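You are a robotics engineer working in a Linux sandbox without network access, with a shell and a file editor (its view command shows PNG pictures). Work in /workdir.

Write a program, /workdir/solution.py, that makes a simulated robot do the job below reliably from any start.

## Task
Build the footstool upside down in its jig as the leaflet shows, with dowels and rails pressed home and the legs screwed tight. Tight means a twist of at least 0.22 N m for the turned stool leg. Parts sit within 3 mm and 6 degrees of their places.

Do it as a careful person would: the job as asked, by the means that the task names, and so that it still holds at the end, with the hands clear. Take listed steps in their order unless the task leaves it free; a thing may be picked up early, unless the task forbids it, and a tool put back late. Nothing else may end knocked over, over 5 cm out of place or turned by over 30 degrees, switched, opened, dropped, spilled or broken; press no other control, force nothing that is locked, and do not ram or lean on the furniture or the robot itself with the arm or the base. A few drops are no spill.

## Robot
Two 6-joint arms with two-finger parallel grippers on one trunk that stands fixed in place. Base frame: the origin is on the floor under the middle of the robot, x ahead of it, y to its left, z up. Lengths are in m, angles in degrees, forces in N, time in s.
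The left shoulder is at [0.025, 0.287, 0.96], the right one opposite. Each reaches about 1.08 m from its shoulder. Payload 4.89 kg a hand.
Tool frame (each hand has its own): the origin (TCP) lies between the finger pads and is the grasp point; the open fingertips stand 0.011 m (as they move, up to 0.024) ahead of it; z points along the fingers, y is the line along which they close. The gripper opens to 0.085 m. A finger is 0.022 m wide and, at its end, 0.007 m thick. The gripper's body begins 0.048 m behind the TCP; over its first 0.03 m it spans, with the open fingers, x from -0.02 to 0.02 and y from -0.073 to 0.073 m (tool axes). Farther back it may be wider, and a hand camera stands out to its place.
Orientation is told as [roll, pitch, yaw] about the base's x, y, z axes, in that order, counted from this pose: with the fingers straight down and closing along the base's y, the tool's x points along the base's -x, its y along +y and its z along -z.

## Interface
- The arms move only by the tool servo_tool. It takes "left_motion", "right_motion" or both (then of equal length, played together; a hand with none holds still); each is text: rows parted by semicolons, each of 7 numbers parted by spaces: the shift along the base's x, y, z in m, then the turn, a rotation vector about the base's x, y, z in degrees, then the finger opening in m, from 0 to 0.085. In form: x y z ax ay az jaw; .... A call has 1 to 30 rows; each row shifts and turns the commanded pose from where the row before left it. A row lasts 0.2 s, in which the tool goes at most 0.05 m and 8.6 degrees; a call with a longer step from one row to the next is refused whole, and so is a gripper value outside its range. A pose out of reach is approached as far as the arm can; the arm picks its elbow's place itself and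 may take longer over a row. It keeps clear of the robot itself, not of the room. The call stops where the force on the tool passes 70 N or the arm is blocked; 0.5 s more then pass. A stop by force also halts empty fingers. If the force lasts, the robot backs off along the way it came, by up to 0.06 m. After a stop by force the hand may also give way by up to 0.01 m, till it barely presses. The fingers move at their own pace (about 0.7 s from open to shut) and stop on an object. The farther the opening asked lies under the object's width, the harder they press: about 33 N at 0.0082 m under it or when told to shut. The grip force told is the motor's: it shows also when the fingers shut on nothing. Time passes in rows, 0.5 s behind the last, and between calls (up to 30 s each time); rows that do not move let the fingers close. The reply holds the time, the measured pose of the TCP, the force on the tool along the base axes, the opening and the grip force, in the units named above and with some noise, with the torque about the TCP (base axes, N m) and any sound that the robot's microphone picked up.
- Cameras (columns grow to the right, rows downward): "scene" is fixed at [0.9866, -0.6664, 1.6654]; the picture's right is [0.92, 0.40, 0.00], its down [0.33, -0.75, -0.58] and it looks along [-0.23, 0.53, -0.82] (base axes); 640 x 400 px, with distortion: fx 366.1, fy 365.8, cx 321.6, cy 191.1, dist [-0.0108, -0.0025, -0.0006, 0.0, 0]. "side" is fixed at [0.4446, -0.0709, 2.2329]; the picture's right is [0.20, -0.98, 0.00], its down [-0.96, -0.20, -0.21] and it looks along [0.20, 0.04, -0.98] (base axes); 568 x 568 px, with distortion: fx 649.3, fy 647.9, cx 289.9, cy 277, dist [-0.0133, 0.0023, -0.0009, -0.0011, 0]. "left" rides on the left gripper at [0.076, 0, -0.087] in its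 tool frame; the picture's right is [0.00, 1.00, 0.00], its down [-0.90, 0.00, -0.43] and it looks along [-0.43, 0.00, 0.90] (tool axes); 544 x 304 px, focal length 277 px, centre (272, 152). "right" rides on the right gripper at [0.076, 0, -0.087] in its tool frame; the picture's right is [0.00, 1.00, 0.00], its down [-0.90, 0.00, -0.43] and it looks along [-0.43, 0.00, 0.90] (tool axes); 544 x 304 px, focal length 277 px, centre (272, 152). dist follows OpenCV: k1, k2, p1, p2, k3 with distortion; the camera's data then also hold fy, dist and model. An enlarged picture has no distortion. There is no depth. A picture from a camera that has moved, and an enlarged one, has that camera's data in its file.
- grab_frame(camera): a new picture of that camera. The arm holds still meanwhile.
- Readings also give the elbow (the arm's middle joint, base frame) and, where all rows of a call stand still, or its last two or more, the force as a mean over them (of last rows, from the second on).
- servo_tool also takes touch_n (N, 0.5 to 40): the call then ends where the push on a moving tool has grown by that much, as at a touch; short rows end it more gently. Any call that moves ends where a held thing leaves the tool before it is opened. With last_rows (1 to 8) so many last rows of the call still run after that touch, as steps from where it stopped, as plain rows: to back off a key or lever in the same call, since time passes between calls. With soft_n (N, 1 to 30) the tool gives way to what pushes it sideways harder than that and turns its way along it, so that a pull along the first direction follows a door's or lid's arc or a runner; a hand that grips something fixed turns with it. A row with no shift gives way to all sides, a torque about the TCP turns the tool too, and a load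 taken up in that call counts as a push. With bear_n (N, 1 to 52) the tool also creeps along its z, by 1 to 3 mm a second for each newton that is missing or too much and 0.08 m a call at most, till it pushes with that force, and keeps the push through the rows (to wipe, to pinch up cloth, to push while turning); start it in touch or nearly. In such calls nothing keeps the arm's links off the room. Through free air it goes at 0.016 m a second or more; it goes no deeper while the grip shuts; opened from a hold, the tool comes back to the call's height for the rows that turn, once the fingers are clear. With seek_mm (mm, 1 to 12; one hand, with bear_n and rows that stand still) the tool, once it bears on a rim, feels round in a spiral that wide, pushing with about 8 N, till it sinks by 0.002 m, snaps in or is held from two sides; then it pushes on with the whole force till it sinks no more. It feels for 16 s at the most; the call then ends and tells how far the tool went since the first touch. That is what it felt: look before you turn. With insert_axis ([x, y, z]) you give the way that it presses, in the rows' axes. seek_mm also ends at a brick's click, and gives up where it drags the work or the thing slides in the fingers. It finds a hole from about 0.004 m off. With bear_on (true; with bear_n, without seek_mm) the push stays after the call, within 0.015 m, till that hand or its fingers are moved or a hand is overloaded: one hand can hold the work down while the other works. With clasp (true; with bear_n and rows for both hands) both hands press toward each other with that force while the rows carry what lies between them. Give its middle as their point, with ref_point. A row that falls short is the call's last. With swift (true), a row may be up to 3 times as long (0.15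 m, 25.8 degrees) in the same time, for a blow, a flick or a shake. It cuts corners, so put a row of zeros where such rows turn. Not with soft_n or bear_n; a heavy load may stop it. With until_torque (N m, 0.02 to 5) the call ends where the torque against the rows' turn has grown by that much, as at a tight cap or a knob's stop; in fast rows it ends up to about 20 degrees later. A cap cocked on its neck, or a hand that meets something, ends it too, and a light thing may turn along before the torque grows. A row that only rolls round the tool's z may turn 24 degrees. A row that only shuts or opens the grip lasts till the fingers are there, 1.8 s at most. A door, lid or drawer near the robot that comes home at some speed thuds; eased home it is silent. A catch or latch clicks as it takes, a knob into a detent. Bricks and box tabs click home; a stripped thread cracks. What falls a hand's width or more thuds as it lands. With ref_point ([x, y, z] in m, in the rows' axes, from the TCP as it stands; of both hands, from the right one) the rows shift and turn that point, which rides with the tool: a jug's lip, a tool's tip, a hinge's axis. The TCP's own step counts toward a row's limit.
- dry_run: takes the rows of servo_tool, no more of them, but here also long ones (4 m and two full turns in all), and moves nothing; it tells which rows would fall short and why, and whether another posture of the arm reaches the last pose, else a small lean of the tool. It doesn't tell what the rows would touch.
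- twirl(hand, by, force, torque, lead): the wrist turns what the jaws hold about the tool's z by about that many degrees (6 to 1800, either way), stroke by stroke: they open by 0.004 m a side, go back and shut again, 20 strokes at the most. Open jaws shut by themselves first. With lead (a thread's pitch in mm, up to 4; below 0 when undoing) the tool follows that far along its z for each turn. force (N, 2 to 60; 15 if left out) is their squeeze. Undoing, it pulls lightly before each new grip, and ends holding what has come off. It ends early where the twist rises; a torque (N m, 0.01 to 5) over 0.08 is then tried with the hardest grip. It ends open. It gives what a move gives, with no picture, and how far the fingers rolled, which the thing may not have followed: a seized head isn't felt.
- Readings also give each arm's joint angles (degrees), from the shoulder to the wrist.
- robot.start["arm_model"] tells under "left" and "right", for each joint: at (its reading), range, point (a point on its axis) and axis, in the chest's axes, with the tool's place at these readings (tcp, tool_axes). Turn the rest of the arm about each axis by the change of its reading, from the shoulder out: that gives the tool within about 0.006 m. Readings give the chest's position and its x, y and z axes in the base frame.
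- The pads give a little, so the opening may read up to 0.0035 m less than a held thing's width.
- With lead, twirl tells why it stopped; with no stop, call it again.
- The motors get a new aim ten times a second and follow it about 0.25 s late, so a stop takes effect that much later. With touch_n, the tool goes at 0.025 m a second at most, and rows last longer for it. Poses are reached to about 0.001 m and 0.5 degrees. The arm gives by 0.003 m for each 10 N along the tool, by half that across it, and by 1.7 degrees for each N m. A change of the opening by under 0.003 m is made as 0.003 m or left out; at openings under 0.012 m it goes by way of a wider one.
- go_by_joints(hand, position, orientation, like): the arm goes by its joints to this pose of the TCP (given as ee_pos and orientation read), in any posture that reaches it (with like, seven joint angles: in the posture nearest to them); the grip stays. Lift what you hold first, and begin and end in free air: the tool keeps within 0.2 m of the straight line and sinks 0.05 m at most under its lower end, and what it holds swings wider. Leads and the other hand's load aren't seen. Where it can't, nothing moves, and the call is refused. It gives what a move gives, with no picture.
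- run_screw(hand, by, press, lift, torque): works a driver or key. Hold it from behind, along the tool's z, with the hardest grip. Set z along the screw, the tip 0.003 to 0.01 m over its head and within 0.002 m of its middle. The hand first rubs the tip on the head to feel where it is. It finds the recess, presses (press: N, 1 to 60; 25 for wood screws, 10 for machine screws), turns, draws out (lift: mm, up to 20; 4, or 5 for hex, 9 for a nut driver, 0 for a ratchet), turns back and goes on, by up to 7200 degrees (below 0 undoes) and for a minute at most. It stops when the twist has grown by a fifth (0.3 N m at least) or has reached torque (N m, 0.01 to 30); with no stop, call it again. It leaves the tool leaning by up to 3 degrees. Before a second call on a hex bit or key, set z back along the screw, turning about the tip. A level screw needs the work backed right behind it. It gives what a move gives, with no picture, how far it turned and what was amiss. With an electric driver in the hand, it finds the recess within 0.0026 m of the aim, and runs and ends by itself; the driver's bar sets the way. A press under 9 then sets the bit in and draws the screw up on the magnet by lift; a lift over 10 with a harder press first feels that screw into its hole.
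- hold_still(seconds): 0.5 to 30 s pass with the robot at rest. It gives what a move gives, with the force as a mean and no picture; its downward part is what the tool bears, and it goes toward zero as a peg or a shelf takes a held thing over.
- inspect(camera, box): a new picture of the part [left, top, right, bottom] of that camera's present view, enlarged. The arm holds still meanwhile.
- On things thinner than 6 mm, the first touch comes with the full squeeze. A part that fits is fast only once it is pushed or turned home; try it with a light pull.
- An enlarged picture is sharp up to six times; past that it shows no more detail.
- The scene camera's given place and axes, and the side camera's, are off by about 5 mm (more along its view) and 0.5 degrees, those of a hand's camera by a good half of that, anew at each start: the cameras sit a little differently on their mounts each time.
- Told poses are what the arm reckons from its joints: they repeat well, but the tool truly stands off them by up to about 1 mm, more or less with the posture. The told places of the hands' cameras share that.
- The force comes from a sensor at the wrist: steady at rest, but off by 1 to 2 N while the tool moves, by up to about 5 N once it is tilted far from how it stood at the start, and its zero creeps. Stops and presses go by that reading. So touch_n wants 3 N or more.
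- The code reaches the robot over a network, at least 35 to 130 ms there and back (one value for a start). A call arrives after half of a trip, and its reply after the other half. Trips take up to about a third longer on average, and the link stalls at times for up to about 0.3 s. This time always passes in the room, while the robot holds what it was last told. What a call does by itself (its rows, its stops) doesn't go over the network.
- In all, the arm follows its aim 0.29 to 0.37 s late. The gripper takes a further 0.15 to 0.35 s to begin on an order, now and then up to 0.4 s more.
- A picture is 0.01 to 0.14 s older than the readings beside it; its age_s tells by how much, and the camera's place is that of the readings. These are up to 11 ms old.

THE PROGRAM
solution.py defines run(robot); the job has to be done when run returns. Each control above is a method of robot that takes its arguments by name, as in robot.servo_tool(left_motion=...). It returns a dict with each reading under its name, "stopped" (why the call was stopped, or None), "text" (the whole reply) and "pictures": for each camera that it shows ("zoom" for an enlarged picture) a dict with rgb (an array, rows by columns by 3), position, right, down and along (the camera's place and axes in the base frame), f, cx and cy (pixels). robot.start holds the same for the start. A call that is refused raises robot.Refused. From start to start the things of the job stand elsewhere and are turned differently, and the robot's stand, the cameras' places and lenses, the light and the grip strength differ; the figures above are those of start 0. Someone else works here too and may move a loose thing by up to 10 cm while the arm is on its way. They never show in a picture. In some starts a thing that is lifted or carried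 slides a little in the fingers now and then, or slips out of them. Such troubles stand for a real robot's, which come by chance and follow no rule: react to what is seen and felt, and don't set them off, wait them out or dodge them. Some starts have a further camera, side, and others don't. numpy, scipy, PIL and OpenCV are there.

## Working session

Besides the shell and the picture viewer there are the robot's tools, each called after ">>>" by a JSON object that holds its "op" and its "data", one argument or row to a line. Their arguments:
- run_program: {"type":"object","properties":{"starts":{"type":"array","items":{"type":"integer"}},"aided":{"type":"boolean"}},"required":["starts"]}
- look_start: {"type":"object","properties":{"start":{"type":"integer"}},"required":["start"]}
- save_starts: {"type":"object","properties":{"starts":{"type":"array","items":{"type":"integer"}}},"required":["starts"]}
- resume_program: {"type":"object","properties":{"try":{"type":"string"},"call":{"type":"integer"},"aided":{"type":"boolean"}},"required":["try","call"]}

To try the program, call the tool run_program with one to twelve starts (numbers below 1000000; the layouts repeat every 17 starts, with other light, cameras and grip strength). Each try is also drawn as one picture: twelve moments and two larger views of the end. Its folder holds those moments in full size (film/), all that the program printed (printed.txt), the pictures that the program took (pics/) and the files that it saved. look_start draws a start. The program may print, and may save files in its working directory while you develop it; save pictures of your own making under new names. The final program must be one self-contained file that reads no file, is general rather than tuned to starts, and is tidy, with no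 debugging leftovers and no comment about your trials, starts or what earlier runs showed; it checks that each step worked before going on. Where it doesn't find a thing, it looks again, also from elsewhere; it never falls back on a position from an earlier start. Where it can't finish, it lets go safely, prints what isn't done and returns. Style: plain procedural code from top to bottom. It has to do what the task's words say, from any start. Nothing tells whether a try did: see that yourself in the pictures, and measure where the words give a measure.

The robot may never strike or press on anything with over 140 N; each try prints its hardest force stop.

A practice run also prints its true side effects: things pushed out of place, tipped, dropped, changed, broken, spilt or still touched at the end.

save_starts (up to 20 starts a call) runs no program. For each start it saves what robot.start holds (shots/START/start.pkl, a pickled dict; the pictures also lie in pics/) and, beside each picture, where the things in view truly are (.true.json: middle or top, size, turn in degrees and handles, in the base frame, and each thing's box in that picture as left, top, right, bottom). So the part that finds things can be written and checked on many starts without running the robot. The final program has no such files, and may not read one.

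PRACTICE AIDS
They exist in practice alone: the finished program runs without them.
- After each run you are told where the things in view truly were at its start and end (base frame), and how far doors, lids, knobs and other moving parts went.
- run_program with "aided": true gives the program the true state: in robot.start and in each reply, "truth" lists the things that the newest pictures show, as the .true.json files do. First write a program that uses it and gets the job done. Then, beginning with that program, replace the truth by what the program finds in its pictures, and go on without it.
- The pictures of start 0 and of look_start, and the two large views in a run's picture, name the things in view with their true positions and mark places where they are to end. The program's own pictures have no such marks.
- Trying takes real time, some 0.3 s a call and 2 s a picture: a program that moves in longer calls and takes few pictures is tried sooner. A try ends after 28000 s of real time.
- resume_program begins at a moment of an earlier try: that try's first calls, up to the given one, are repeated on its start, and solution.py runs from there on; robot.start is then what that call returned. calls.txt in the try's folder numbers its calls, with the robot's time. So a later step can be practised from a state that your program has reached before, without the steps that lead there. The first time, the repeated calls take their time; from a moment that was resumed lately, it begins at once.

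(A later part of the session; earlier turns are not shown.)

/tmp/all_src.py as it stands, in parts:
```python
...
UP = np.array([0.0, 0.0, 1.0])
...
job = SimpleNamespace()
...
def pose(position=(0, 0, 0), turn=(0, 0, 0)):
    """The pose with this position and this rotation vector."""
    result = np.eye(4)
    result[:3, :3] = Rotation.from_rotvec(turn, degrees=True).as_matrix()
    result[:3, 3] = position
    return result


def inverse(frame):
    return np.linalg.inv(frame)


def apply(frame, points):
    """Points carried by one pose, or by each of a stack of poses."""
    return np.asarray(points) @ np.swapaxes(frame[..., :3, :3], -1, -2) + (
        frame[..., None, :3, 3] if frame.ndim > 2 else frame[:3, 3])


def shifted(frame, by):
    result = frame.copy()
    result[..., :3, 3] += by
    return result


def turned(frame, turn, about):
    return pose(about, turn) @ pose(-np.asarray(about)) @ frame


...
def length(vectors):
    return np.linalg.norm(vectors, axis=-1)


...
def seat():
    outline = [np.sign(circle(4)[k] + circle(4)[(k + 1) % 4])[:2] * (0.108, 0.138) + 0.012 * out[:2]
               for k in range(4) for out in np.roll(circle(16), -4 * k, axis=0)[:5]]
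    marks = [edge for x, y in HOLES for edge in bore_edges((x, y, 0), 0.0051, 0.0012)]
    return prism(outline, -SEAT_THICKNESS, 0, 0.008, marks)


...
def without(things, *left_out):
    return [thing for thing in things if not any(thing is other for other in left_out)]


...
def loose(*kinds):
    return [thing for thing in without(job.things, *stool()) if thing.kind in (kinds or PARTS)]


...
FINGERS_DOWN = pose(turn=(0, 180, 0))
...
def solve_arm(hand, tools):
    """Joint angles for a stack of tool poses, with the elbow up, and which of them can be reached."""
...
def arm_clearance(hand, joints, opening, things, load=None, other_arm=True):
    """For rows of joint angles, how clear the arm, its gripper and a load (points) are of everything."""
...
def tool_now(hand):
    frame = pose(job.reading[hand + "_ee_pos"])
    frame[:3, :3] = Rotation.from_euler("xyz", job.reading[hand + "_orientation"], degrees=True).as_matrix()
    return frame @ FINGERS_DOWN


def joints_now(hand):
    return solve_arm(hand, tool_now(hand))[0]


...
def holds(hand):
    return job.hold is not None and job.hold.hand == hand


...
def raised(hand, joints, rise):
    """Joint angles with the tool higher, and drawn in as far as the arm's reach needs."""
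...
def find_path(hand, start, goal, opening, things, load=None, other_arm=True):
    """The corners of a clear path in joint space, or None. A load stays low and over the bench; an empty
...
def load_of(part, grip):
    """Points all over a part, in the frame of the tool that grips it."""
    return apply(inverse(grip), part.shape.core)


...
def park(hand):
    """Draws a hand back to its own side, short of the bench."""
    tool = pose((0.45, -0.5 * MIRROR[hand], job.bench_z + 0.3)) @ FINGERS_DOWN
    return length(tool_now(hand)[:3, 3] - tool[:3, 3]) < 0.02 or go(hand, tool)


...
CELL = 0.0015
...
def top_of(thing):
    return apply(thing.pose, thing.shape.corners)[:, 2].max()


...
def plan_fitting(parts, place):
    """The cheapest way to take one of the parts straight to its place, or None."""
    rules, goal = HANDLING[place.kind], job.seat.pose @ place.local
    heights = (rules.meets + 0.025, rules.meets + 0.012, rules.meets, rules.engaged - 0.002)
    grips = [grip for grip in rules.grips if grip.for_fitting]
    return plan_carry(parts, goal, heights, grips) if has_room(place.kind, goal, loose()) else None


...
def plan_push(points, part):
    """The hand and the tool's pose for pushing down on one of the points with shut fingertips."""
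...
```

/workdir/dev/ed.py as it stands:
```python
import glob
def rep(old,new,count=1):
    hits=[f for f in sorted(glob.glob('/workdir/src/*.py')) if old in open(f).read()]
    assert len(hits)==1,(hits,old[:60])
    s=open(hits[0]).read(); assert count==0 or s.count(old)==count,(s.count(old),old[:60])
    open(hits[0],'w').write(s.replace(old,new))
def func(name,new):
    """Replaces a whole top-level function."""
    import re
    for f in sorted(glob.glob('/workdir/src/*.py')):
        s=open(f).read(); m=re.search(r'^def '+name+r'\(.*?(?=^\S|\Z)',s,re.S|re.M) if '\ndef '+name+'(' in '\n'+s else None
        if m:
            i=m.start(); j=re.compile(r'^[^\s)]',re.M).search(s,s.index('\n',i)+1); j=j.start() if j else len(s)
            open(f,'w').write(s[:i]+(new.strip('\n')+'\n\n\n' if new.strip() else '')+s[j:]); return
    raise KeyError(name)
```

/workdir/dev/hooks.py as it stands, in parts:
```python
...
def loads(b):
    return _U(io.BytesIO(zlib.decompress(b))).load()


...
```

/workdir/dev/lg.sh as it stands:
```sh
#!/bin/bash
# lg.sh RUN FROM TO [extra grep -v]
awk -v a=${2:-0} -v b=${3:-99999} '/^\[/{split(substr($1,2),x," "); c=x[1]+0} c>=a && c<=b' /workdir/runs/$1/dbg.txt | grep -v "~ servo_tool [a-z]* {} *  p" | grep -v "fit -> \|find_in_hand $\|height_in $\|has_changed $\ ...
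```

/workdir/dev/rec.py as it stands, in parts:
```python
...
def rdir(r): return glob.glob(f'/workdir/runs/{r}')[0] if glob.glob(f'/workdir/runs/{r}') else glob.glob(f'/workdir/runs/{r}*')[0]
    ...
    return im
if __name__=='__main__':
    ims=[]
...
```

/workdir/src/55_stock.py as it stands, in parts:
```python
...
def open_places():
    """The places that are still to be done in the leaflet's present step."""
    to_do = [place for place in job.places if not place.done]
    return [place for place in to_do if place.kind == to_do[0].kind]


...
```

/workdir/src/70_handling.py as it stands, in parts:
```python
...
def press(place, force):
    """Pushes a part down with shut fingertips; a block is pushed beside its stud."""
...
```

>>> {"op": "run_program", "data": {
  "starts": [17,6,9,12,13,1],
  "aided": true
}}

```text
start 17: the program ran to its end; ended at 1953 s after 909 calls; force stops 0; side effects: none; picture: runs/016_start17/film.png
truly, at the start (base frame, m): bored corner block middle [0.696, -0.213, 0.756], turned -109.0 degrees; bored corner block middle [0.826, -0.496, 0.756], turned 15.0 degrees; bored corner block middle [0.825, -0.207, 0.756], turned -57.0 degrees; bored corner block middle [0.819, -0.302, 0.756], turned 3.0 degrees; fluted dowel middle [0.674, -0.41, 0.755], turned 54.0 degrees; fluted dowel middle [0.647, -0.135, 0.755], turned -28.0 degrees; fluted dowel middle [0.981, -0.067, 0.755], turned 131.0 degrees; fluted dowel middle [0.643, -0.181, 0.755], turned -101.0 degrees; fluted dowel middle [0.858, -0.346, 0.755], turned 30.0 degrees; fluted dowel middle [0.967, -0.474, 0.755], turned -118.0 degrees; fluted dowel middle [0.735, -0.293, 0.755], turned -112.0 degrees; fluted dowel middle [0.687, -0.494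, 0.755], turned -7.0 degrees; long stool rail middle [0.83, 0.389, 0.757], turned -174.0 degrees; long stool rail middle [0.808, 0.328, 0.757], turned -1.0 degrees; short stool rail middle [0.767, 0.22, 0.757], turned -95.0 degrees; short stool rail middle [0.848, 0.275, 0.757], turned -95.0 degrees
truly, at the end (base frame, m): bored corner block middle [0.863, 0.102, 0.773], turned -45.0 degrees; bored corner block middle [0.719, -0.103, 0.773], turned 135.0 degrees; bored corner block middle [0.863, -0.103, 0.773], turned -135.0 degrees; bored corner block middle [0.718, 0.102, 0.773], turned 45.0 degrees; fluted dowel middle [0.831, -0.131, 0.761], turned 70.0 degrees; fluted dowel middle [0.831, 0.129, 0.761], turned -27.0 degrees; fluted dowel middle [0.691, -0.071, 0.761], turned 147.0 degrees; fluted dowel middle [0.891, 0.069, 0.761], turned -86.0 degrees; fluted dowel middle [0.691, 0.069, 0.761], turned 62.0 degrees; fluted dowel middle [0.751, -0.131, 0.761], turned -72.0 degrees; fluted dowel middle [0.891, -0.071, 0.761], turned -94.0 degrees; fluted dowel middle [0.751, 0.129, 0.761], turned 39.0 degrees; long stool rail middle [0.891, -0.001, 0.775], turned -90.0 degrees; long stool rail middle [0.691, -0.001, 0.775], turned -90.0 degrees; short stool rail middle [0.791, 0.129, 0.775], turned -90.0 degrees; short stool rail middle [0.791, -0.131, 0.775], turned -90.0 degrees
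Looking again: the left arm has no clear way.
The footstool is built.

start 6: the program ran to its end; ended at 1027 s after 485 calls; force stops 0; side effects: none; picture: runs/016_start6/film.png
truly, at the start (base frame, m): bored corner block middle [0.677, -0.115, 0.756], turned -158.0 degrees; bored corner block middle [0.619, -0.22, 0.756], turned -55.0 degrees; bored corner block middle [0.794, -0.396, 0.756], turned -91.0 degrees; bored corner block middle [0.793, -0.147, 0.756], turned -136.0 degrees; fluted dowel middle [0.946, -0.009, 0.755], turned -2.0 degrees; fluted dowel middle [0.807, -0.045, 0.755], turned 29.0 degrees; fluted dowel middle [0.864, -0.184, 0.755], turned -39.0 degrees; fluted dowel middle [0.887, -0.366, 0.755], turned -102.0 degrees; fluted dowel middle [0.946, 0.169, 0.755], turned 60.0 degrees; fluted dowel middle [0.9, -0.319, 0.755], turned -69.0 degrees; fluted dowel middle [0.784, -0.078, 0.755], turned 164.0 degrees; fluted dowel middle [0.678, -0.295, 0.755], turned 144.0 degrees; long stool rail middle [0.918, 0.575, 0.757], turned 13.0 degrees; long stool rail middle [0.813, 0.485, 0.757], turned 177.0 degrees; short stool rail middle [0.768, 0.383, 0.757], turned -94.0 degrees; short stool rail middle [0.86, 0.43, 0.757], turned -94.0 degrees
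truly, at the end (base frame, m): bored corner block middle [0.677, -0.115, 0.756], turned -158.0 degrees; bored corner block middle [0.619, -0.22, 0.756], turned -55.0 degrees; bored corner block middle [0.794, -0.396, 0.756], turned -91.0 degrees; bored corner block middle [0.793, -0.147, 0.756], turned -136.0 degrees; fluted dowel middle [0.751, 0.02, 0.761], turned 15.0 degrees; fluted dowel middle [0.831, 0.28, 0.761], turned 60.0 degrees; fluted dowel middle [0.831, 0.02, 0.761], turned -26.0 degrees; fluted dowel middle [0.891, 0.08, 0.761], turned -100.0 degrees; fluted dowel middle [0.751, 0.28, 0.761], turned 31.0 degrees; fluted dowel middle [0.691, 0.22, 0.761], turned -55.0 degrees; fluted dowel middle [0.891, 0.22, 0.761], turned 180.0 degrees; fluted dowel middle [0.691, 0.08, 0.761], turned 173.0 degrees; long stool rail middle [0.891, 0.15, 0.775], turned -90.0 degrees; long stool rail middle [0.691, 0.15, 0.775], turned 90.0 degrees; short stool rail middle [0.768, 0.383, 0.757], turned -94.0 degrees; short stool rail middle [0.79, 0.02, 0.776], turned -90.0 degrees
Looking again: the right arm has no clear way.
Looking again: the fingers did not close on the long rail.
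Looking again: the left arm has no clear way.
Looking again: the left arm has no clear way.
Looking again: the left arm has no clear way.
Looking again: the left arm has no clear way.

start 9: the program ran to its end; ended at 2197 s after 993 calls; force stops 0; side effects: none; picture: runs/016_start9/film.png
truly, at the start (base frame, m): bored corner block middle [0.668, -0.143, 0.756], turned 1.0 degrees; bored corner block middle [0.881, -0.435, 0.756], turned 171.0 degrees; bored corner block middle [0.65, -0.222, 0.756], turned -101.0 degrees; bored corner block middle [0.851, -0.22, 0.756], turned 108.0 degrees; fluted dowel middle [0.982, -0.162, 0.755], turned -16.0 degrees; fluted dowel middle [0.703, -0.396, 0.755], turned 39.0 degrees; fluted dowel middle [0.932, -0.054, 0.755], turned 106.0 degrees; fluted dowel middle [0.938, 0.009, 0.755], turned -160.0 degrees; fluted dowel middle [0.693, -0.083, 0.755], turned 112.0 degrees; fluted dowel middle [0.776, -0.373, 0.755], turned -160.0 degrees; fluted dowel middle [0.76, -0.159, 0.755], turned -51.0 degrees; fluted dowel middle [0.72, -0.27, 0.755], turned -111.0 degrees; long stool rail middle [0.841, 0.579, 0.757], turned 178.0 degrees; long stool rail middle [0.811, 0.447, 0.757], turned -6.0 degrees; short stool rail middle [0.797, 0.32, 0.757], turned -104.0 degrees; short stool rail middle [0.725, 0.385, 0.757], turned -85.0 degrees
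truly, at the end (base frame, m): bored corner block middle [0.719, 0.201, 0.773], turned 45.0 degrees; bored corner block middle [0.863, -0.004, 0.773], turned -135.0 degrees; bored corner block middle [0.863, 0.201, 0.773], turned -45.0 degrees; bored corner block middle [0.719, -0.003, 0.773], turned 135.0 degrees; fluted dowel middle [0.75, -0.031, 0.761], turned 145.0 degrees; fluted dowel middle [0.751, 0.229, 0.761], turned 106.0 degrees; fluted dowel middle [0.83, -0.031, 0.761], turned 172.0 degrees; fluted dowel middle [0.891, 0.169, 0.761], turned 126.0 degrees; fluted dowel middle [0.89, 0.029, 0.761], turned 153.0 degrees; fluted dowel middle [0.831, 0.229, 0.761], turned -19.0 degrees; fluted dowel middle [0.691, 0.169, 0.761], turned -52.0 degrees; long stool rail middle [0.891, 0.099, 0.775], turned 90.0 degrees; long stool rail middle [0.691, 0.099, 0.775], turned -90.0 degrees; short stool rail middle [0.79, -0.031, 0.775], turned -90.0 degrees; short stool rail middle [0.791, 0.229, 0.775], turned -90.0 degrees; turned stool leg middle [0.72, -0.001, 0.864], turned 94.0 degrees
Looking again: the fingers did not close on the block.
Looking again: the leg does not come tight.
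The footstool is built.

start 12: the program ran to its end; ended at 662 s after 308 calls; force stops 0; side effects: none; picture: runs/016_start12/film.png
truly, at the start (base frame, m): bored corner block middle [0.727, -0.331, 0.756], turned -110.0 degrees; bored corner block middle [0.623, -0.381, 0.756], turned 95.0 degrees; bored corner block middle [0.795, -0.544, 0.756], turned -160.0 degrees; bored corner block middle [1.009, -0.302, 0.756], turned 72.0 degrees; fluted dowel middle [0.657, -0.315, 0.755], turned -114.0 degrees; fluted dowel middle [0.646, -0.159, 0.755], turned 121.0 degrees; fluted dowel middle [0.645, -0.193, 0.755], turned 47.0 degrees; fluted dowel middle [0.85, -0.346, 0.755], turned 148.0 degrees; fluted dowel middle [0.948, 0.039, 0.755], turned -79.0 degrees; fluted dowel middle [0.875, -0.525, 0.755], turned 12.0 degrees; fluted dowel middle [0.947, -0.074, 0.755], turned 16.0 degrees; fluted dowel middle [0.959, -0.2, 0.755], turned -81.0 degrees; long stool rail middle [0.782, 0.33, 0.757], turned 1.0 degrees; long stool rail middle [0.776, 0.283, 0.757], turned -1.0 degrees; short stool rail middle [0.734, 0.428, 0.757], turned -87.0 degrees; short stool rail middle [0.847, 0.181, 0.757], turned 51.0 degrees
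truly, at the end (base frame, m): bored corner block middle [0.727, -0.331, 0.756], turned -110.0 degrees; bored corner block middle [0.623, -0.381, 0.756], turned 95.0 degrees; bored corner block middle [0.795, -0.544, 0.756], turned -160.0 degrees; bored corner block middle [1.009, -0.302, 0.756], turned 72.0 degrees; fluted dowel middle [0.83, -0.18, 0.761], turned -100.0 degrees; fluted dowel middle [0.75, 0.08, 0.76], turned 138.0 degrees; fluted dowel middle [0.83, 0.08, 0.761], turned 64.0 degrees; fluted dowel middle [0.882, -0.215, 0.745], turned -24.0 degrees; fluted dowel middle [0.751, -0.18, 0.76], turned -107.0 degrees; fluted dowel middle [0.89, -0.12, 0.761], turned 14.0 degrees; fluted dowel middle [0.69, 0.02, 0.76], turned 32.0 degrees; fluted dowel middle [0.89, 0.02, 0.761], turned -67.0 degrees; long stool rail middle [0.782, 0.33, 0.757], turned 1.0 degrees; long stool rail middle [0.776, 0.283, 0.757], turned -1.0 degrees; short stool rail middle [0.734, 0.428, 0.757], turned -87.0 degrees; short stool rail middle [0.847, 0.181, 0.757], turned 51.0 degrees
Looking again: a dowel slipped out of the fingers.
Looking again: no dowel is to be had.
Looking again: no dowel is to be had.
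Looking again: no dowel is to be had.
Not done: 1 x dowel, 2 x long rail, 2 x short rail, 4 x block, 4 x leg.

start 13: the program ran to its end; ended at 2128 s after 1024 calls; force stops 0; side effects: none; picture: runs/016_start13/film.png
truly, at the start (base frame, m): bored corner block middle [0.637, -0.316, 0.756], turned 159.0 degrees; bored corner block middle [0.854, -0.431, 0.756], turned 154.0 degrees; bored corner block middle [0.805, -0.11, 0.756], turned 57.0 degrees; bored corner block middle [0.808, -0.209, 0.756], turned -2.0 degrees; fluted dowel middle [0.596, -0.183, 0.755], turned 55.0 degrees; fluted dowel middle [0.633, -0.066, 0.755], turned -170.0 degrees; fluted dowel middle [0.806, -0.266, 0.755], turned 179.0 degrees; fluted dowel middle [0.864, -0.139, 0.755], turned -157.0 degrees; fluted dowel middle [0.739, -0.088, 0.755], turned -56.0 degrees; fluted dowel middle [0.935, -0.06, 0.755], turned 114.0 degrees; fluted dowel middle [0.949, -0.404, 0.755], turned 107.0 degrees; fluted dowel middle [0.887, -0.085, 0.755], turned 66.0 degrees; long stool rail middle [0.784, 0.559, 0.757], turned 17.0 degrees; long stool rail middle [0.836, 0.439, 0.757], turned -9.0 degrees; short stool rail middle [0.73, 0.32, 0.757], turned 93.0 degrees; short stool rail middle [0.817, 0.376, 0.757], turned -93.0 degrees
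truly, at the end (base frame, m): bored corner block middle [0.719, -0.003, 0.773], turned 134.0 degrees; bored corner block middle [0.718, 0.201, 0.773], turned 45.0 degrees; bored corner block middle [0.863, 0.201, 0.773], turned -44.0 degrees; bored corner block middle [0.863, -0.003, 0.773], turned -135.0 degrees; fluted dowel middle [0.691, 0.029, 0.761], turned 71.0 degrees; fluted dowel middle [0.891, 0.169, 0.761], turned -155.0 degrees; fluted dowel middle [0.831, -0.031, 0.761], turned -179.0 degrees; fluted dowel middle [0.691, 0.169, 0.761], turned -128.0 degrees; fluted dowel middle [0.831, 0.229, 0.761], turned -24.0 degrees; fluted dowel middle [0.891, 0.029, 0.761], turned 116.0 degrees; fluted dowel middle [0.751, 0.229, 0.761], turned 154.0 degrees; fluted dowel middle [0.751, -0.031, 0.761], turned 86.0 degrees; long stool rail middle [0.691, 0.099, 0.775], turned -90.0 degrees; long stool rail middle [0.891, 0.099, 0.775], turned -90.0 degrees; short stool rail middle [0.791, -0.031, 0.775], turned 90.0 degrees; short stool rail middle [0.791, 0.229, 0.775], turned -90.0 degrees
Looking again: the left arm has no clear way.
Looking again: the fingers did not close on the block.
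Looking again: the leg does not come tight.
The footstool is built.

start 1: the program ran to its end; ended at 1992 s after 876 calls; force stops 0; side effects: none; picture: runs/016_start1/film.png
truly, at the start (base frame, m): bored corner block middle [0.617, -0.091, 0.756], turned -112.0 degrees; bored corner block middle [0.652, -0.261, 0.756], turned -24.0 degrees; bored corner block middle [0.804, -0.246, 0.756], turned 63.0 degrees; bored corner block middle [0.987, -0.129, 0.756], turned 91.0 degrees; fluted dowel middle [0.68, -0.191, 0.755], turned 36.0 degrees; fluted dowel middle [1.005, -0.446, 0.755], turned 44.0 degrees; fluted dowel middle [0.833, -0.479, 0.755], turned -26.0 degrees; fluted dowel middle [0.977, -0.061, 0.755], turned 167.0 degrees; fluted dowel middle [0.981, -0.361, 0.755], turned -134.0 degrees; fluted dowel middle [0.933, -0.362, 0.755], turned 116.0 degrees; fluted dowel middle [0.983, -0.193, 0.755], turned 161.0 degrees; fluted dowel middle [0.723, -0.198, 0.755], turned -132.0 degrees; long stool rail middle [0.869, 0.455, 0.757], turned 151.0 degrees; long stool rail middle [0.748, 0.336, 0.757], turned -175.0 degrees; short stool rail middle [0.834, 0.211, 0.757], turned -70.0 degrees; short stool rail middle [0.851, 0.287, 0.757], turned -90.0 degrees
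truly, at the end (base frame, m): bored corner block middle [0.718, 0.103, 0.773], turned 44.0 degrees; bored corner block middle [0.863, 0.101, 0.773], turned -46.0 degrees; bored corner block middle [0.86, -0.103, 0.773], turned -136.0 degrees; bored corner block middle [0.717, -0.101, 0.773], turned 135.0 degrees; fluted dowel middle [0.749, -0.13, 0.761], turned 60.0 degrees; fluted dowel middle [0.751, 0.13, 0.761], turned 19.0 degrees; fluted dowel middle [0.689, -0.069, 0.761], turned -177.0 degrees; fluted dowel middle [0.829, -0.131, 0.761], turned -120.0 degrees; fluted dowel middle [0.69, 0.07, 0.761], turned 131.0 degrees; fluted dowel middle [0.889, -0.071, 0.761], turned 161.0 degrees; long stool rail middle [0.89, -0.001, 0.775], turned 90.0 degrees; long stool rail middle [0.69, 0.0, 0.775], turned 89.0 degrees; short stool rail middle [0.788, -0.13, 0.775], turned -90.0 degrees; short stool rail middle [0.791, 0.13, 0.775], turned -91.0 degrees; turned stool leg middle [0.72, 0.101, 0.864], turned 172.0 degrees; turned stool leg middle [0.861, 0.099, 0.864], turned -149.0 degrees
Looking again: the left arm has no clear way.
The footstool is built.
```

View /workdir/runs/016_start17/film.png

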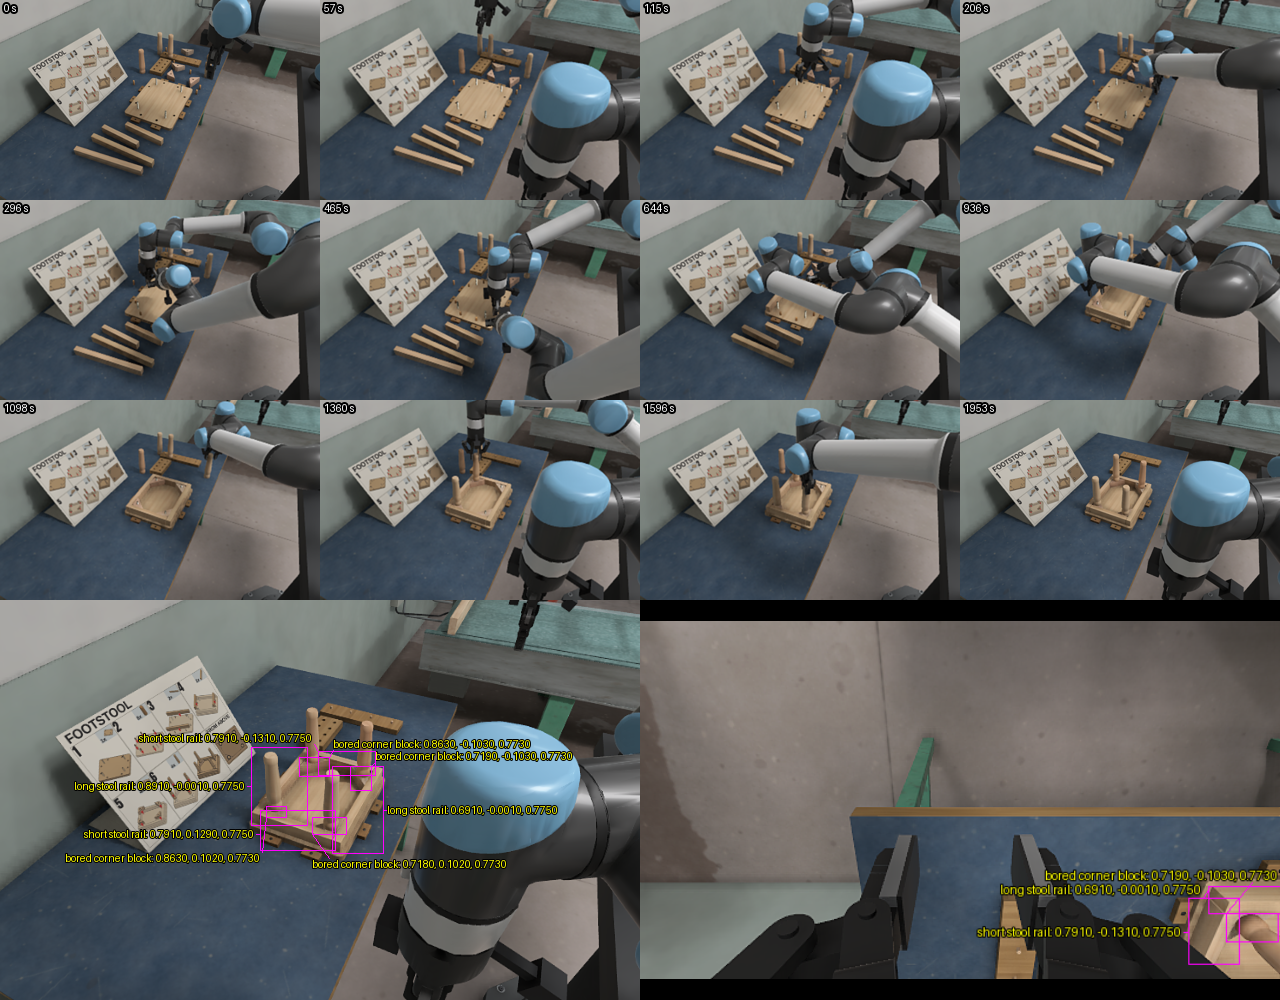

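```bash
cd /workdir; for s in 17 6 9 12 13 1; do echo "--- $s"; grep -B3 "TROUBLE" runs/016_start$s/dbg.txt | grep -v "fit ->\|^--" | sed -e 's/; the commanded pose now lies.*tool got//' -e 's/ cpu=[0-9]*//' | cut -c1-230 | head -22; done
```

```text
--- 17
[334 t=649] set_in -> long rail(891.6,-0.8,776.7) z[-0.  0.  1.] truth(891.0,0.0,776.0) tilt 0 yaw -90.0
[334 t=649] press long rail 40
[334 t=649]   park right
[334 t=649] press TROUBLE the left arm has no clear way
--- 6
[256 t=555] set_in dowel (751.5,19.8,761.2)
[256 t=555]   park left
[257 t=560]     ~ servo_tool left {}   p (449.9,499.8,1040.6) F (0.5,-0.1,-0.4) M [ 0.04  0.06 -0.02] w (0.0)
[257 t=560] set_in TROUBLE the right arm has no clear way
[344 t=743]   ~ servo_tool left {'touch_n': 5}   p (917.6,574.4,781.3) F (0.1,-0.2,-0.2) M [ 0.03  0.01 -0.01] w (28.0)
[345 t=744]   ~ servo_tool left {}   p (917.6,574.4,781.2) F (0.3,-0.5,-0.4) M [ 0.08  0.04 -0.02] w (0.0)
[346 t=746]   ~ servo_tool left {}   p (917.6,574.4,781.2) F (0.5,-0.2,-0.3) M [ 0.05  0.08 -0.01] w (28.0)
[346 t=746] pick TROUBLE the fingers did not close on the long rail
[453 t=956] set_in -> short rail(790.4,19.5,776.9) z[-0.  0.  1.] truth(790.0,20.0,776.0) tilt 0 yaw -90.0
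[453 t=956] press short rail 40
[453 t=956]   park right
[453 t=956] press TROUBLE the left arm has no clear way
[461 t=975] === STEP {'dowel': 8, 'long rail': 2, 'short rail': 0, 'block': 0, 'leg': 0}
[461 t=975] press short rail 40
[461 t=975]   park right
[461 t=975] press TROUBLE the left arm has no clear way
[469 t=992] === STEP {'dowel': 8, 'long rail': 2, 'short rail': 0, 'block': 0, 'leg': 0}
[469 t=992] press short rail 40
[469 t=992]   park right
[469 t=992] press TROUBLE the left arm has no clear way
[477 t=1010] === STEP {'dowel': 8, 'long rail': 2, 'short rail': 0, 'block': 0, 'leg': 0}
[477 t=1010] press short rail 40
--- 9
[476 t=970]   ~ servo_tool left {'touch_n': 5}   p (668.2,-142.8,781.6) F (-1.1,0.1,0.2) M [ 0.   -0.14  0.02] w (44.0)
[477 t=972]   ~ servo_tool left {}   p (667.5,-142.4,781.9) F (-1.0,-0.2,0.4) M [ 0.05 -0.14  0.01] w (0.0)
[478 t=973]   ~ servo_tool left {}   p (667.4,-142.4,781.8) F (-0.9,-0.2,0.7) M [ 0.06 -0.13  0.  ] w (43.2)
[478 t=973] pick TROUBLE the fingers did not close on the block
[868 t=1896]   ~ servo_tool left {'until_torque': 0.25}   p (862.0,2.9,933.3) F (-15.1,8.7,3.6) M [ 0.12 -0.11  0.22] w (29.2)
[869 t=1898]   ~ servo_tool left {}   p (862.3,2.6,932.4) F (-1.0,-0.4,0.3) M [ 0.11 -0.13  0.03] w (39.6)
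[870 t=1902]   ~ servo_tool left {}   p (855.5,-9.3,932.9) F (-1.7,0.5,-0.6) M [-0.04 -0.2  -0.04] w (39.6)
[870 t=1902] screw_tight TROUBLE the leg does not come tight
--- 12
[214 t=452]     ~ servo_tool left {}   p (471.8,493.5,1041.1) F (0.3,-0.2,0.4) M [ 0.02  0.03 -0.01] w (0.0)
[215 t=453]     ~ servo_tool left {}   p (449.9,499.4,1040.1) F (0.4,0.0,0.7) M [0.   0.04 0.  ] w (0.0)
[216 t=456]   ~ servo_tool right {} STOP:stopped in row 12 (right hand): the held thing left the tool; the commanded pose is now the measured one ['heard: thud'] p (833.3,-233.3,913.0) F (0.8,-0.5,-0.6) M [0.05 0.09 0.  ] w (0.0)
[216 t=456] set_in TROUBLE a dowel slipped out of the fingers
--- 13
[399 t=778] set_in -> short rail(790.4,-31.3,776.3) z[-0. -0.  1.] truth(791.0,-30.0,776.0) tilt 0 yaw 90.0
[399 t=778] press short rail 40
[399 t=778]   park right
[399 t=778] press TROUBLE the left arm has no clear way
[541 t=1026]   ~ servo_tool right {'touch_n': 5}   p (636.5,-316.3,782.1) F (0.7,-0.2,0.8) M [ 0.04  0.07 -0.02] w (44.0)
[542 t=1028]   ~ servo_tool right {}   p (636.5,-316.3,782.2) F (0.6,-0.3,0.8) M [ 0.05  0.07 -0.01] w (0.0)
[543 t=1030]   ~ servo_tool right {}   p (636.5,-316.2,782.2) F (0.8,-0.3,0.4) M [0.06 0.1  0.  ] w (43.1)
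[543 t=1030] pick TROUBLE the fingers did not close on the block
[821 t=1632]     ~ servo_tool left {}   p (720.5,199.6,935.9) F (-0.2,0.8,0.9) M [-0.08 -0.02  0.01] w (39.5)
[821 t=1632]   twist_now -> 0.01
[822 t=1634]   ~ servo_tool left {}   p (720.5,199.6,935.9) F (-0.4,1.0,0.4) M [-0.13 -0.08 -0.02] w (39.5)
[822 t=1634] screw_tight TROUBLE the leg does not come tight
--- 1
[323 t=669] set_in -> long rail(889.7,-0.3,775.4) z[-0.  0.  1.] truth(890.0,0.0,776.0) tilt 0 yaw 90.0
[323 t=669] press long rail 40
[323 t=669]   park right
[323 t=669] press TROUBLE the left arm has no clear way
```

```bash
cd /workdir; f(){ awk -v a=$2 -v b=$3 '/^\[/{split(substr($1,2),x," "); c=x[1]+0} c>=a && c<=b' runs/$1/dbg.txt | grep "until_torque\|twist_now\|screw_tight\|is_home\|height_in ->" | sed -e 's/; the commanded pose now lies.*tool got//' -e 's/ cpu=[0-9]*//' -e "s/~ servo_tool//; s/{'until_torque': 0.25}//; s/stopped in //; s/the torque.*asked/TQ/" | cut -c1-150; }; f 016_start9 700 900; echo; f 016_start13 760 850
```

```text
[706 t=1450]    left    p (719.2,199.8,935.0) F (-1.5,0.1,4.1) M [ 0.07 -0.14  0.06] w (28.7)
[710 t=1467]    left    p (721.1,199.6,933.3) F (0.9,1.3,-0.3) M [ 0.01 -0.17  0.03] w (28.7)
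[714 t=1483]    left    p (720.5,200.0,934.4) F (2.8,0.7,2.2) M [ 0.02 -0.08  0.02] w (28.7)
[718 t=1500]    left    p (720.3,199.8,934.2) F (1.4,0.1,1.2) M [ 0.   -0.14  0.02] w (28.7)
[722 t=1517]    left    p (719.0,199.5,935.3) F (-6.3,2.3,2.7) M [ 0.   -0.23  0.05] w (28.7)
[726 t=1533]    left    p (719.7,199.4,933.3) F (-5.0,1.3,0.1) M [ 0.07 -0.16  0.04] w (28.7)
[730 t=1547]    left  STOP:row 14 (left hand): TQ; the commanded pose is now the measured one  p (719.8,199.7,935.2) F (-0.6,-0.2,0.0) M [ 0.02 -0.16 
[734 t=1552]   twist_now -> 0.29
[736 t=1555]   twist_now -> -0.01
[741 t=1565]   height_in -> (0.2) [3: s0.60 f0.49 n131]
[741 t=1565] is_home -> True leg(719.9,198.8,863.8) z[0. 0. 1.] 
[764 t=1600]   height_in -> None [3: s0.61 f0.65 n79]
[783 t=1618]   height_in -> (2.1) [3: s0.61 f0.66 n80]
[785 t=1621] screw_tight 
[792 t=1645]    left    p (860.8,7.0,933.7) F (1.6,2.9,4.0) M [ 0.15 -0.07  0.13] w (29.2)
[796 t=1657]    left    p (861.1,8.0,932.3) F (-1.8,7.2,0.5) M [ 0.27 -0.28  0.09] w (28.7)
[800 t=1670]    left    p (862.2,8.5,934.2) F (-3.6,12.4,3.7) M [ 0.27 -0.05  0.07] w (28.7)
[804 t=1683]    left    p (862.7,9.4,932.2) F (-6.3,14.8,0.4) M [ 0.2  -0.24  0.  ] w (28.7)
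[808 t=1696]    left    p (863.0,8.4,934.5) F (-10.4,16.2,3.9) M [ 0.08 -0.1  -0.07] w (28.7)
[812 t=1709]    left    p (862.6,7.3,933.5) F (-9.5,15.7,5.1) M [ 0.15 -0.13  0.03] w (28.7)
[816 t=1723]    left    p (863.6,6.8,933.7) F (-9.9,15.8,5.7) M [ 0.22 -0.07 -0.01] w (28.7)
[820 t=1736]    left    p (863.1,6.0,933.6) F (-9.1,16.1,5.8) M [ 0.15  0.04 -0.01] w (28.7)
[824 t=1749]    left    p (863.3,6.1,933.6) F (-9.6,16.1,6.2) M [ 0.2  -0.03 -0.02] w (28.7)
[828 t=1763]    left    p (863.3,5.6,933.7) F (-9.8,14.8,5.9) M [ 0.09  0.   -0.02] w (28.7)
[832 t=1776]    left    p (863.7,6.6,933.1) F (-9.6,17.3,4.4) M [ 0.23 -0.06 -0.01] w (28.7)
[836 t=1790]    left    p (863.2,8.0,933.7) F (-9.2,17.2,4.7) M [ 0.13 -0.18  0.01] w (28.7)
[840 t=1803]    left    p (863.0,6.5,933.1) F (-10.2,15.9,4.2) M [ 0.11 -0.1  -0.02] w (28.7)
[844 t=1816]    left    p (863.2,6.5,933.8) F (-11.1,16.5,6.1) M [ 0.08  0.05 -0.04] w (28.7)
[848 t=1830]    left    p (863.7,7.1,933.0) F (-8.5,16.7,4.1) M [ 0.16 -0.17  0.05] w (28.7)
[852 t=1842]    left    p (863.5,7.8,933.6) F (-9.7,18.3,5.3) M [ 0.13 -0.05 -0.02] w (28.7)
[856 t=1856]    left    p (863.2,6.9,933.5) F (-9.3,15.5,4.2) M [ 0.19 -0.11 -0.02] w (28.7)
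[860 t=1869]    left    p (863.4,6.4,933.8) F (-9.2,15.2,6.3) M [ 0.24 -0.08 -0.03] w (28.7)
[864 t=1883]    left    p (863.1,6.1,933.2) F (-9.6,15.8,4.2) M [ 0.18 -0.11  0.02] w (28.7)
[868 t=1896]    left    p (862.0,2.9,933.3) F (-15.1,8.7,3.6) M [ 0.12 -0.11  0.22] w (29.2)
[870 t=1902] screw_tight TROUBLE the leg does not come tight
[882 t=1930]     height_in -> (0.7) [3: s0.70 f0.54 n496]
[882 t=1930] screw_tight 
[890 t=1952]    left  STOP:row 2 (left hand): TQ; the commanded pose is now the measured one  p (854.3,-7.1,934.3) F (-1.8,1.9,0.6) M [ 0.04 -0.17 -0.
[894 t=1956]   twist_now -> 0.27
[896 t=1960]   twist_now -> -0.03
[900 t=1967]   height_in -> (-0.0) [3: s0.56 f0.42 n158]
[900 t=1967] is_home -> True leg(860.2,-2.2,863.9) z[0. 0. 1.] 

[761 t=1548]    left  STOP:row 14 (left hand): TQ; the commanded pose is now the measured one  p (720.8,199.4,935.8) F (0.0,1.2,0.3) M [-0.14 -0.09 -0
[765 t=1552]   twist_now -> 0.28
[767 t=1556]   twist_now -> 0.0
[770 t=1562]    left  STOP:row 2 (left hand): TQ; the commanded pose is now the measured one  p (720.3,199.7,935.8) F (0.7,1.4,0.7) M [-0.15 -0.11 -0.
[774 t=1567]   twist_now -> 0.26
[776 t=1570]   twist_now -> 0.0
[779 t=1575]    left  STOP:row 3 (left hand): TQ; the commanded pose is now the measured one  p (720.3,199.7,935.8) F (0.0,1.7,0.9) M [-0.18 -0.02 -0.
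[783 t=1580]   twist_now -> 0.26
[785 t=1583]   twist_now -> -0.01
[788 t=1587]    left  STOP:row 2 (left hand): TQ; the commanded pose is now the measured one  p (720.3,199.8,935.9) F (0.2,1.0,0.1) M [-0.09 -0.08 -0.
[792 t=1592]   twist_now -> 0.25
[794 t=1595]   twist_now -> 0.0
[797 t=1599]    left  STOP:row 2 (left hand): TQ; the commanded pose is now the measured one  p (720.0,199.3,935.9) F (-1.5,0.2,0.8) M [-0.13 -0.01 -0
[801 t=1604]   twist_now -> 0.23
[803 t=1607]   twist_now -> -0.02
[806 t=1612]    left  STOP:row 2 (left hand): TQ; the commanded pose is now the measured one  p (720.4,199.8,936.0) F (0.3,1.2,0.8) M [-0.16  0.06 -0.
[810 t=1616]   twist_now -> 0.29
[812 t=1620]   twist_now -> 0.01
[815 t=1624]    left  STOP:row 2 (left hand): TQ; the commanded pose is now the measured one  p (720.5,199.5,935.9) F (-0.2,1.1,0.8) M [-0.09 -0.07 -0
[819 t=1629]   twist_now -> 0.27
[821 t=1632]   twist_now -> 0.01
[822 t=1634] screw_tight TROUBLE the leg does not come tight
[831 t=1651]     height_in -> (-0.1) [3: s0.70 f0.58 n431]
[831 t=1651] screw_tight 
[837 t=1661]    left  STOP:row 2 (left hand): TQ; the commanded pose is now the measured one  p (720.5,199.9,935.7) F (0.9,0.5,0.8) M [-0.11  0.02 -0.
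[841 t=1666]   twist_now -> 0.3
[843 t=1669]   twist_now -> 0.02
[846 t=1673]    left  STOP:row 2 (left hand): TQ; the commanded pose is now the measured one  p (720.6,199.8,935.6) F (0.6,1.1,0.7) M [-0.13  0.01 -0.
[850 t=1678]   twist_now -> 0.32
```

```bash
cd /workdir; g(){ awk -v a=$2 -v b=$3 '/^\[/{split(substr($1,2),x," "); c=x[1]+0} c>=a && c<=b' runs/$1/dbg.txt | grep -v "fit ->" | sed -e 's/; the commanded pose.*\(tool got\|measured one\)//' -e 's/ cpu=[0-9]*//' -e "s/~ servo_tool//; s/{'until_torque': 0.25}/UT/; s/stopped in //; s/the torque.*asked/TQ/; s/  */ /g" | cut -c1-170; }; g 016_start9 783 806; echo; g 016_start13 761 775
```

```text
[783 t=1618] stool_views -> corr (0.0,0.0,0.0) (-0.0,-0.2,0.7) seat (789.9,98.6,757.7) yaw -0.25
[783 t=1618] height_in 
[783 t=1618] height_in -> (2.1) [3: s0.61 f0.66 n80]
[784 t=1620] right {} p (852.9,-1.8,937.0) F (0.2,0.8,-0.2) M [-0.1 0.04 -0.01] w (38.8)
[785 t=1621] right {} p (840.5,-2.0,985.6) F (1.0,0.3,-0.7) M [-0.03 0.14 -0.02] w (38.8)
[785 t=1621] set_in -> leg(859.4,-1.7,865.8) z[0. 0. 1.] 
[785 t=1621] screw_tight 
[785 t=1621] park right
[786 t=1628] right {} p (449.8,-500.2,1039.2) F (0.2,0.1,-0.5) M [-0.03 0.03 0. ] w (38.8)
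[787 t=1634] left {} p (840.0,-17.4,980.7) F (-1.9,0.6,-0.1) M [-0.07 -0.23 -0.04] w (49.6)
[789 t=1637] left {'touch_n': 5} p (850.5,-10.3,945.5) F (-1.5,0.0,-0.1) M [-0.02 -0.19 -0.03] w (49.6)
[790 t=1639] left {'touch_n': 5} p (853.7,-8.0,934.4) F (-1.7,0.2,-0.6) M [-0.01 -0.22 -0.02] w (49.6)
[791 t=1641] left {} p (853.5,-7.7,934.5) F (-3.0,1.7,-0.5) M [-0.01 -0.21 -0.02] w (29.2)
[792 t=1645] left UT p (860.8,7.0,933.7) F (1.6,2.9,4.0) M [ 0.15 -0.07 0.13] w (29.2)
[793 t=1647] left {} p (860.9,7.0,933.7) F (-1.5,-0.3,-0.2) M [ 0.07 -0.19 0.08] w (39.9)
[794 t=1651] left {} p (852.8,-9.0,932.7) F (-1.9,0.0,-0.5) M [ 0.04 -0.23 -0.03] w (39.9)
[795 t=1653] left {} p (852.6,-8.2,932.6) F (-3.7,2.2,-0.4) M [ 0.08 -0.18 0.01] w (29.2)
[796 t=1657] left UT p (861.1,8.0,932.3) F (-1.8,7.2,0.5) M [ 0.27 -0.28 0.09] w (28.7)
[797 t=1659] left {} p (861.0,8.2,932.3) F (-1.2,-0.4,0.1) M [ 0.06 -0.17 0.08] w (40.5)
[798 t=1664] left {} p (852.9,-10.8,934.6) F (-1.6,0.3,-0.2) M [-0.03 -0.19 -0.02] w (40.5)
[799 t=1666] left {} p (851.9,-8.9,934.7) F (-6.2,5.2,0.9) M [ 0.02 -0.19 0.03] w (28.7)
[800 t=1670] left UT p (862.2,8.5,934.2) F (-3.6,12.4,3.7) M [ 0.27 -0.05 0.07] w (28.7)
[801 t=1672] left {} p (862.2,8.6,934.2) F (-1.4,-0.4,0.1) M [ 0.1 -0.19 0.09] w (39.6)
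[802 t=1677] left {} p (852.8,-12.5,931.6) F (-1.5,0.6,-0.4) M [-0.04 -0.17 -0.03] w (39.6)
[803 t=1679] left {} p (851.0,-10.1,932.1) F (-9.3,7.3,1.3) M [ 0.01 -0.16 0.05] w (28.7)
[804 t=1683] left UT p (862.7,9.4,932.2) F (-6.3,14.8,0.4) M [ 0.2 -0.24 0. ] w (28.7)
[805 t=1685] left {} p (862.4,10.8,931.7) F (-1.5,-0.7,-0.1) M [ 0.14 -0.18 0.07] w (40.8)
[806 t=1690] left {} p (853.1,-15.3,935.3) F (-2.2,0.1,-0.2) M [ 0. -0.25 -0.05] w (40.8)

[761 t=1548] left UT STOP:row 14 (left hand): TQ p (720.8,199.4,935.8) F (0.0,1.2,0.3) M [-0.14 -0.09 -0.22] w (29.1)
[762 t=1549] left {} p (720.7,199.4,935.8) F (-0.8,0.8,0.5) M [-0.12 -0.11 0.45] w (29.1)
[763 t=1550] left {} p (720.7,199.5,935.8) F (-0.1,1.2,0.2) M [-0.16 -0.02 0.47] w (29.1)
[764 t=1551] left {} p (720.7,199.5,935.8) F (-0.7,1.3,0.2) M [-0.15 -0.1 0.41] w (29.1)
[765 t=1552] left {} p (720.7,199.5,935.7) F (-0.1,1.3,0.5) M [-0.08 -0.04 0.28] w (29.1)
[765 t=1552] twist_now -> 0.28
[766 t=1554] left {} p (720.7,199.4,935.8) F (-0.4,1.0,0.6) M [-0.1 -0.05 -0.01] w (40.0)
[767 t=1556] left {} p (720.7,199.4,935.8) F (-0.4,1.0,0.4) M [-0.11 -0.06 0. ] w (40.0)
[767 t=1556] twist_now -> 0.0
[768 t=1560] left {} p (720.5,199.3,935.7) F (-0.2,1.0,-0.1) M [-0.11 -0.06 0. ] w (40.0)
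[769 t=1561] left {} p (720.1,199.3,935.8) F (-1.4,2.1,0.8) M [-0.12 0.03 0. ] w (29.1)
[770 t=1562] left UT STOP:row 2 (left hand): TQ p (720.3,199.7,935.8) F (0.7,1.4,0.7) M [-0.15 -0.11 -0.33] w (29.1)
[771 t=1564] left {} p (720.3,199.7,935.8) F (-0.3,0.3,0.2) M [-0.04 -0.06 0.29] w (28.8)
[772 t=1565] left {} p (720.3,199.7,935.8) F (0.0,1.2,0.1) M [-0.14 -0.04 0.33] w (28.8)
[773 t=1566] left {} p (720.4,199.7,935.8) F (0.2,1.0,0.4) M [-0.14 -0.03 0.39] w (28.8)
[774 t=1567] left {} p (720.4,199.8,935.8) F (0.3,0.9,0.2) M [-0.1 -0.03 0.26] w (28.8)
[774 t=1567] twist_now -> 0.26
[775 t=1569] left {} p (720.4,199.7,935.8) F (0.0,1.3,0.2) M [-0.18 -0.02 0.01] w (39.5)
```

```bash
cd /workdir; export OMP_NUM_THREADS=1 OPENBLAS_NUM_THREADS=1; cat >> dev/rec.py <<'E'
def load_state(r,c):
    s=loads(open(f'{rdir(r)}/state/{c:04d}.bin','rb').read()); s['inset']=np.float32(s['inset'])*CELL; s.pop('call'); vars(job).update(s)
E
python - <<'E'
s=open('/workdir/dev/rec.py').read()
i=s.index("if __name__"); j=s.index("def load_state")
open('/workdir/dev/rec.py','w').write(s[:i]+s[j:]+s[i:j])
E
dev/lg.sh 016_start6 245 258; cd dev; python - <<'E'
from rec import *
load_state('016_start6',461)
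pl=[p for p in open_places() if p.part][0]
top=pl.part.shape.corners[:,2].max()
hand,tool=plan_push(apply(job.seat.pose@pl.local,[(0,0,top)]),pl.part)
print(hand,tool, job.opening, job.reading['left_grip_width'])
t=shifted(tool,0.016*UP); g,ok=solve_arm(hand,t); print(np.degrees(g),ok,np.degrees(joints_now(hand)))
print(arm_clearance(hand,[g,joints_now(hand)],0,job.things),arm_clearance(hand,[g],0,[]))
print(find_path(hand,joints_now(hand),g,0,job.things))
for r in (0.03,0.1,0.2): print(np.degrees(raised(hand,g,r)),arm_clearance(hand,[raised(hand,g,r)],0,job.things))
E
```

```text
[247 t=534]   ~ right {'touch_n': 34} STOP:row 28: touch ['heard: snap'] p (832.6,20.0,799.0) F (-2.4,-0.6,6.4) M [0.   0.07 0.01] w (0.0)
[248 t=536]   post_watcher -> True (654.1,198.5,876.5)
[250 t=536]   stool_views -> corr (0.0,0.0,0.0) (0.6,0.5,-0.1) seat (791.4,149.8,758.7) yaw 0.06
[250 t=536]   height_in -> (0.6) [3: s0.58 f0.52 n80]
[250 t=536] is_home -> True dowel(831.5,19.9,761.2) z[-0.  0.  1.] truth(830.0,20.0,760.0) tilt 1 yaw -27.0
[250 t=536] === STEP {'dowel': 6, 'long rail': 0, 'short rail': 0, 'block': 0, 'leg': 0}
[250 t=536] pick right dowel(678.4,-295.3,755.9) z[ 0. -0.  1.] truth(678.0,-295.0,755.0) tilt 0 yaw 144.0 grip(cost 1.0 tilt 15 p(-6.3,0.0,25.5) lean 0) cost 2.8 goal (751.5,19.8,761.2)
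[253 t=550]   ~ right {'touch_n': 5}   p (669.5,-294.7,793.2) F (0.0,-0.4,0.7) M [0.03 0.05 0.01] w (17.9)
[254 t=551]   ~ right {'touch_n': 5}   p (673.3,-295.6,781.5) F (-0.3,-0.4,0.9) M [0.04 0.03 0.  ] w (17.9)
[256 t=555] pick -> width (10.1) look s0.69 n60 moved (0.9,-0.1,0.0)
[256 t=555] set_in dowel (751.5,19.8,761.2)
[257 t=560] set_in TROUBLE the right arm has no clear way
[257 t=560] clear_hands 
[258 t=562]   put_down (679.3,-295.4,755.9)
left [[ 0.2588 -0.9659 -0.      0.7905]
 [-0.9659 -0.2588  0.      0.0193]
 [-0.      0.     -1.      0.8169]
 [ 0.      0.      0.      1.    ]] {'left': 0.0, 'right': 0.0} 0.0
[ 19.4928  55.6338  52.9642 108.598   90.     124.4928] True [ 30.6455  56.9227  28.9924  88.0721 104.3916 132.363 ]
[0.0146 0.03  ] [0.0282]
[array([0.5349, 0.9935, 0.506 , 1.5371, 1.822 , 2.3102]), array([0.3402, 0.971 , 0.9244, 1.8954, 1.5708, 2.1728])]
[ 19.4928  54.1355  51.2663 105.4018  90.     124.4928] [0.03]
[ 19.4928  51.6679  45.4699  97.1378  90.     124.4928] [0.03]
[ 19.4928  51.7548  30.6521  82.4069  90.     124.4928] [0.03]
```

```bash
cd /workdir; export OMP_NUM_THREADS=1 OPENBLAS_NUM_THREADS=1; cat > dev/fake.py <<'E'
from rec import *
class Fake:
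    class Refused(Exception): pass
    rows=0
    def servo_tool(self,left_motion=None,right_motion=None,**k):
        hand='left' if left_motion else 'right'; r=dict(job.reading,stopped=None); t=tool_now(hand)
        for row in (left_motion or right_motion).split(';'):
            v=np.array(row.split(),float); t=shifted(turned(t,v[3:6],t[:3,3]),v[:3]); self.rows+=1
        r[hand+'_ee_pos']=t[:3,3].tolist(); r[hand+'_orientation']=Rotation.from_matrix((t@inverse(FINGERS_DOWN))[:3,:3]).as_euler('xyz',degrees=True).tolist()
        if not holds(hand): r[hand+'_grip_width']=v[6]
        return r
job.robot=Fake()
E
cd dev; python - <<'E'
from fake import *
load_state('016_start6',461)
pl=[p for p in open_places() if p.part][0]
print(top_of(pl.part), tool_now('right')[:3,3], tool_now('left')[:3,3])
print(park('right'))
j=joints_now('right'); print(np.degrees(j), arm_clearance('right',[j],0,job.things), arm_clearance('right',[j],0,job.things,other_arm=False))
press(pl,40)
E
```

```text
0.7942688896421074 [0.6622 0.0945 0.8862] [ 0.7587 -0.0798  0.9894]
False
[ 45.0317  52.6785  78.611  161.1368 144.2699 123.6259] [0.0211] [0.0211]Traceback (most recent call last):
  File "<stdin>", line 7, in <module>
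  File "/tmp/all_src.py", line 1609, in press
    travel(hand, shifted(tool, (over + 0.015) * UP), 0.03)
    ~~~~~~^^^^^^^^^^^^^^^^^^^^^^^^^^^^^^^^^^^^^^^^^^^^^^^^
  File "/tmp/all_src.py", line 525, in travel
    raise Trouble(f"the {hand} arm has no clear way", tool[:3, 3])
lib.Trouble: ('the left arm has no clear way', array([0.7905, 0.0193, 0.8333]))
```

```bash
cd /workdir; export OMP_NUM_THREADS=1 OPENBLAS_NUM_THREADS=1; cd dev; python - <<'E'
from fake import *
load_state('016_start6',250)
parts=loose('dowel'); pl=[p for p in open_places() if length((job.seat.pose@p.local)[:2,3]-(0.7515,0.0198))<0.005][0]
plan=plan_fitting(parts,pl); part,grip,hand=plan.part,plan.grip,plan.hand
part.pose=part.pose@plan.spin; print(hand,part.pose[:3,3])
def put(hand,t):
    job.reading[hand+'_ee_pos']=t[:3,3].tolist(); job.reading[hand+'_orientation']=Rotation.from_matrix((t@inverse(FINGERS_DOWN))[:3,:3]).as_euler('xyz',degrees=True).tolist()
put('left',pose((0.45,0.5,1.04))@FINGERS_DOWN); put(hand,shifted(part.pose@grip.pose,0.02*UP)); job.reading[hand+'_grip_width']=0.0101; job.opening[hand]=0
job.hold=SimpleNamespace(hand=hand,part=part,grip=grip.pose,width=0.01)
t=shifted(plan.goal,0.0375*UP)@grip.pose; g,ok=solve_arm(hand,t); s=joints_now(hand)
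print(np.degrees(s),np.degrees(g),ok)
th=without(job.things,part); load=load_of(part,grip.pose)
print(arm_clearance(hand,[s,g],0.0101,th,load))
for k in range(5): r=find_path(hand,s,g,0.0101,th,load); print(r and np.degrees(r))
print([(t.kind,t.pose[:3,3]) for t in job.things if t.kind=='leg'])
E
```

```text
right [ 0.6784 -0.2953  0.7559]
[ -0.8411  30.9089 112.6738 158.5817  90.049    0.1856] [ 19.8762  48.0225  73.7413 133.3324  80.386  -39.2101] True
[0.0062 0.0193]
None
None
None
None
None
[('leg', array([ 1.0331, -0.1388,  0.8159])), ('leg', array([ 0.9819, -0.3492,  0.8159])), ('leg', array([ 0.7047, -0.2123,  0.8159])), ('leg', array([ 0.729 , -0.2701,  0.8339]))]
```

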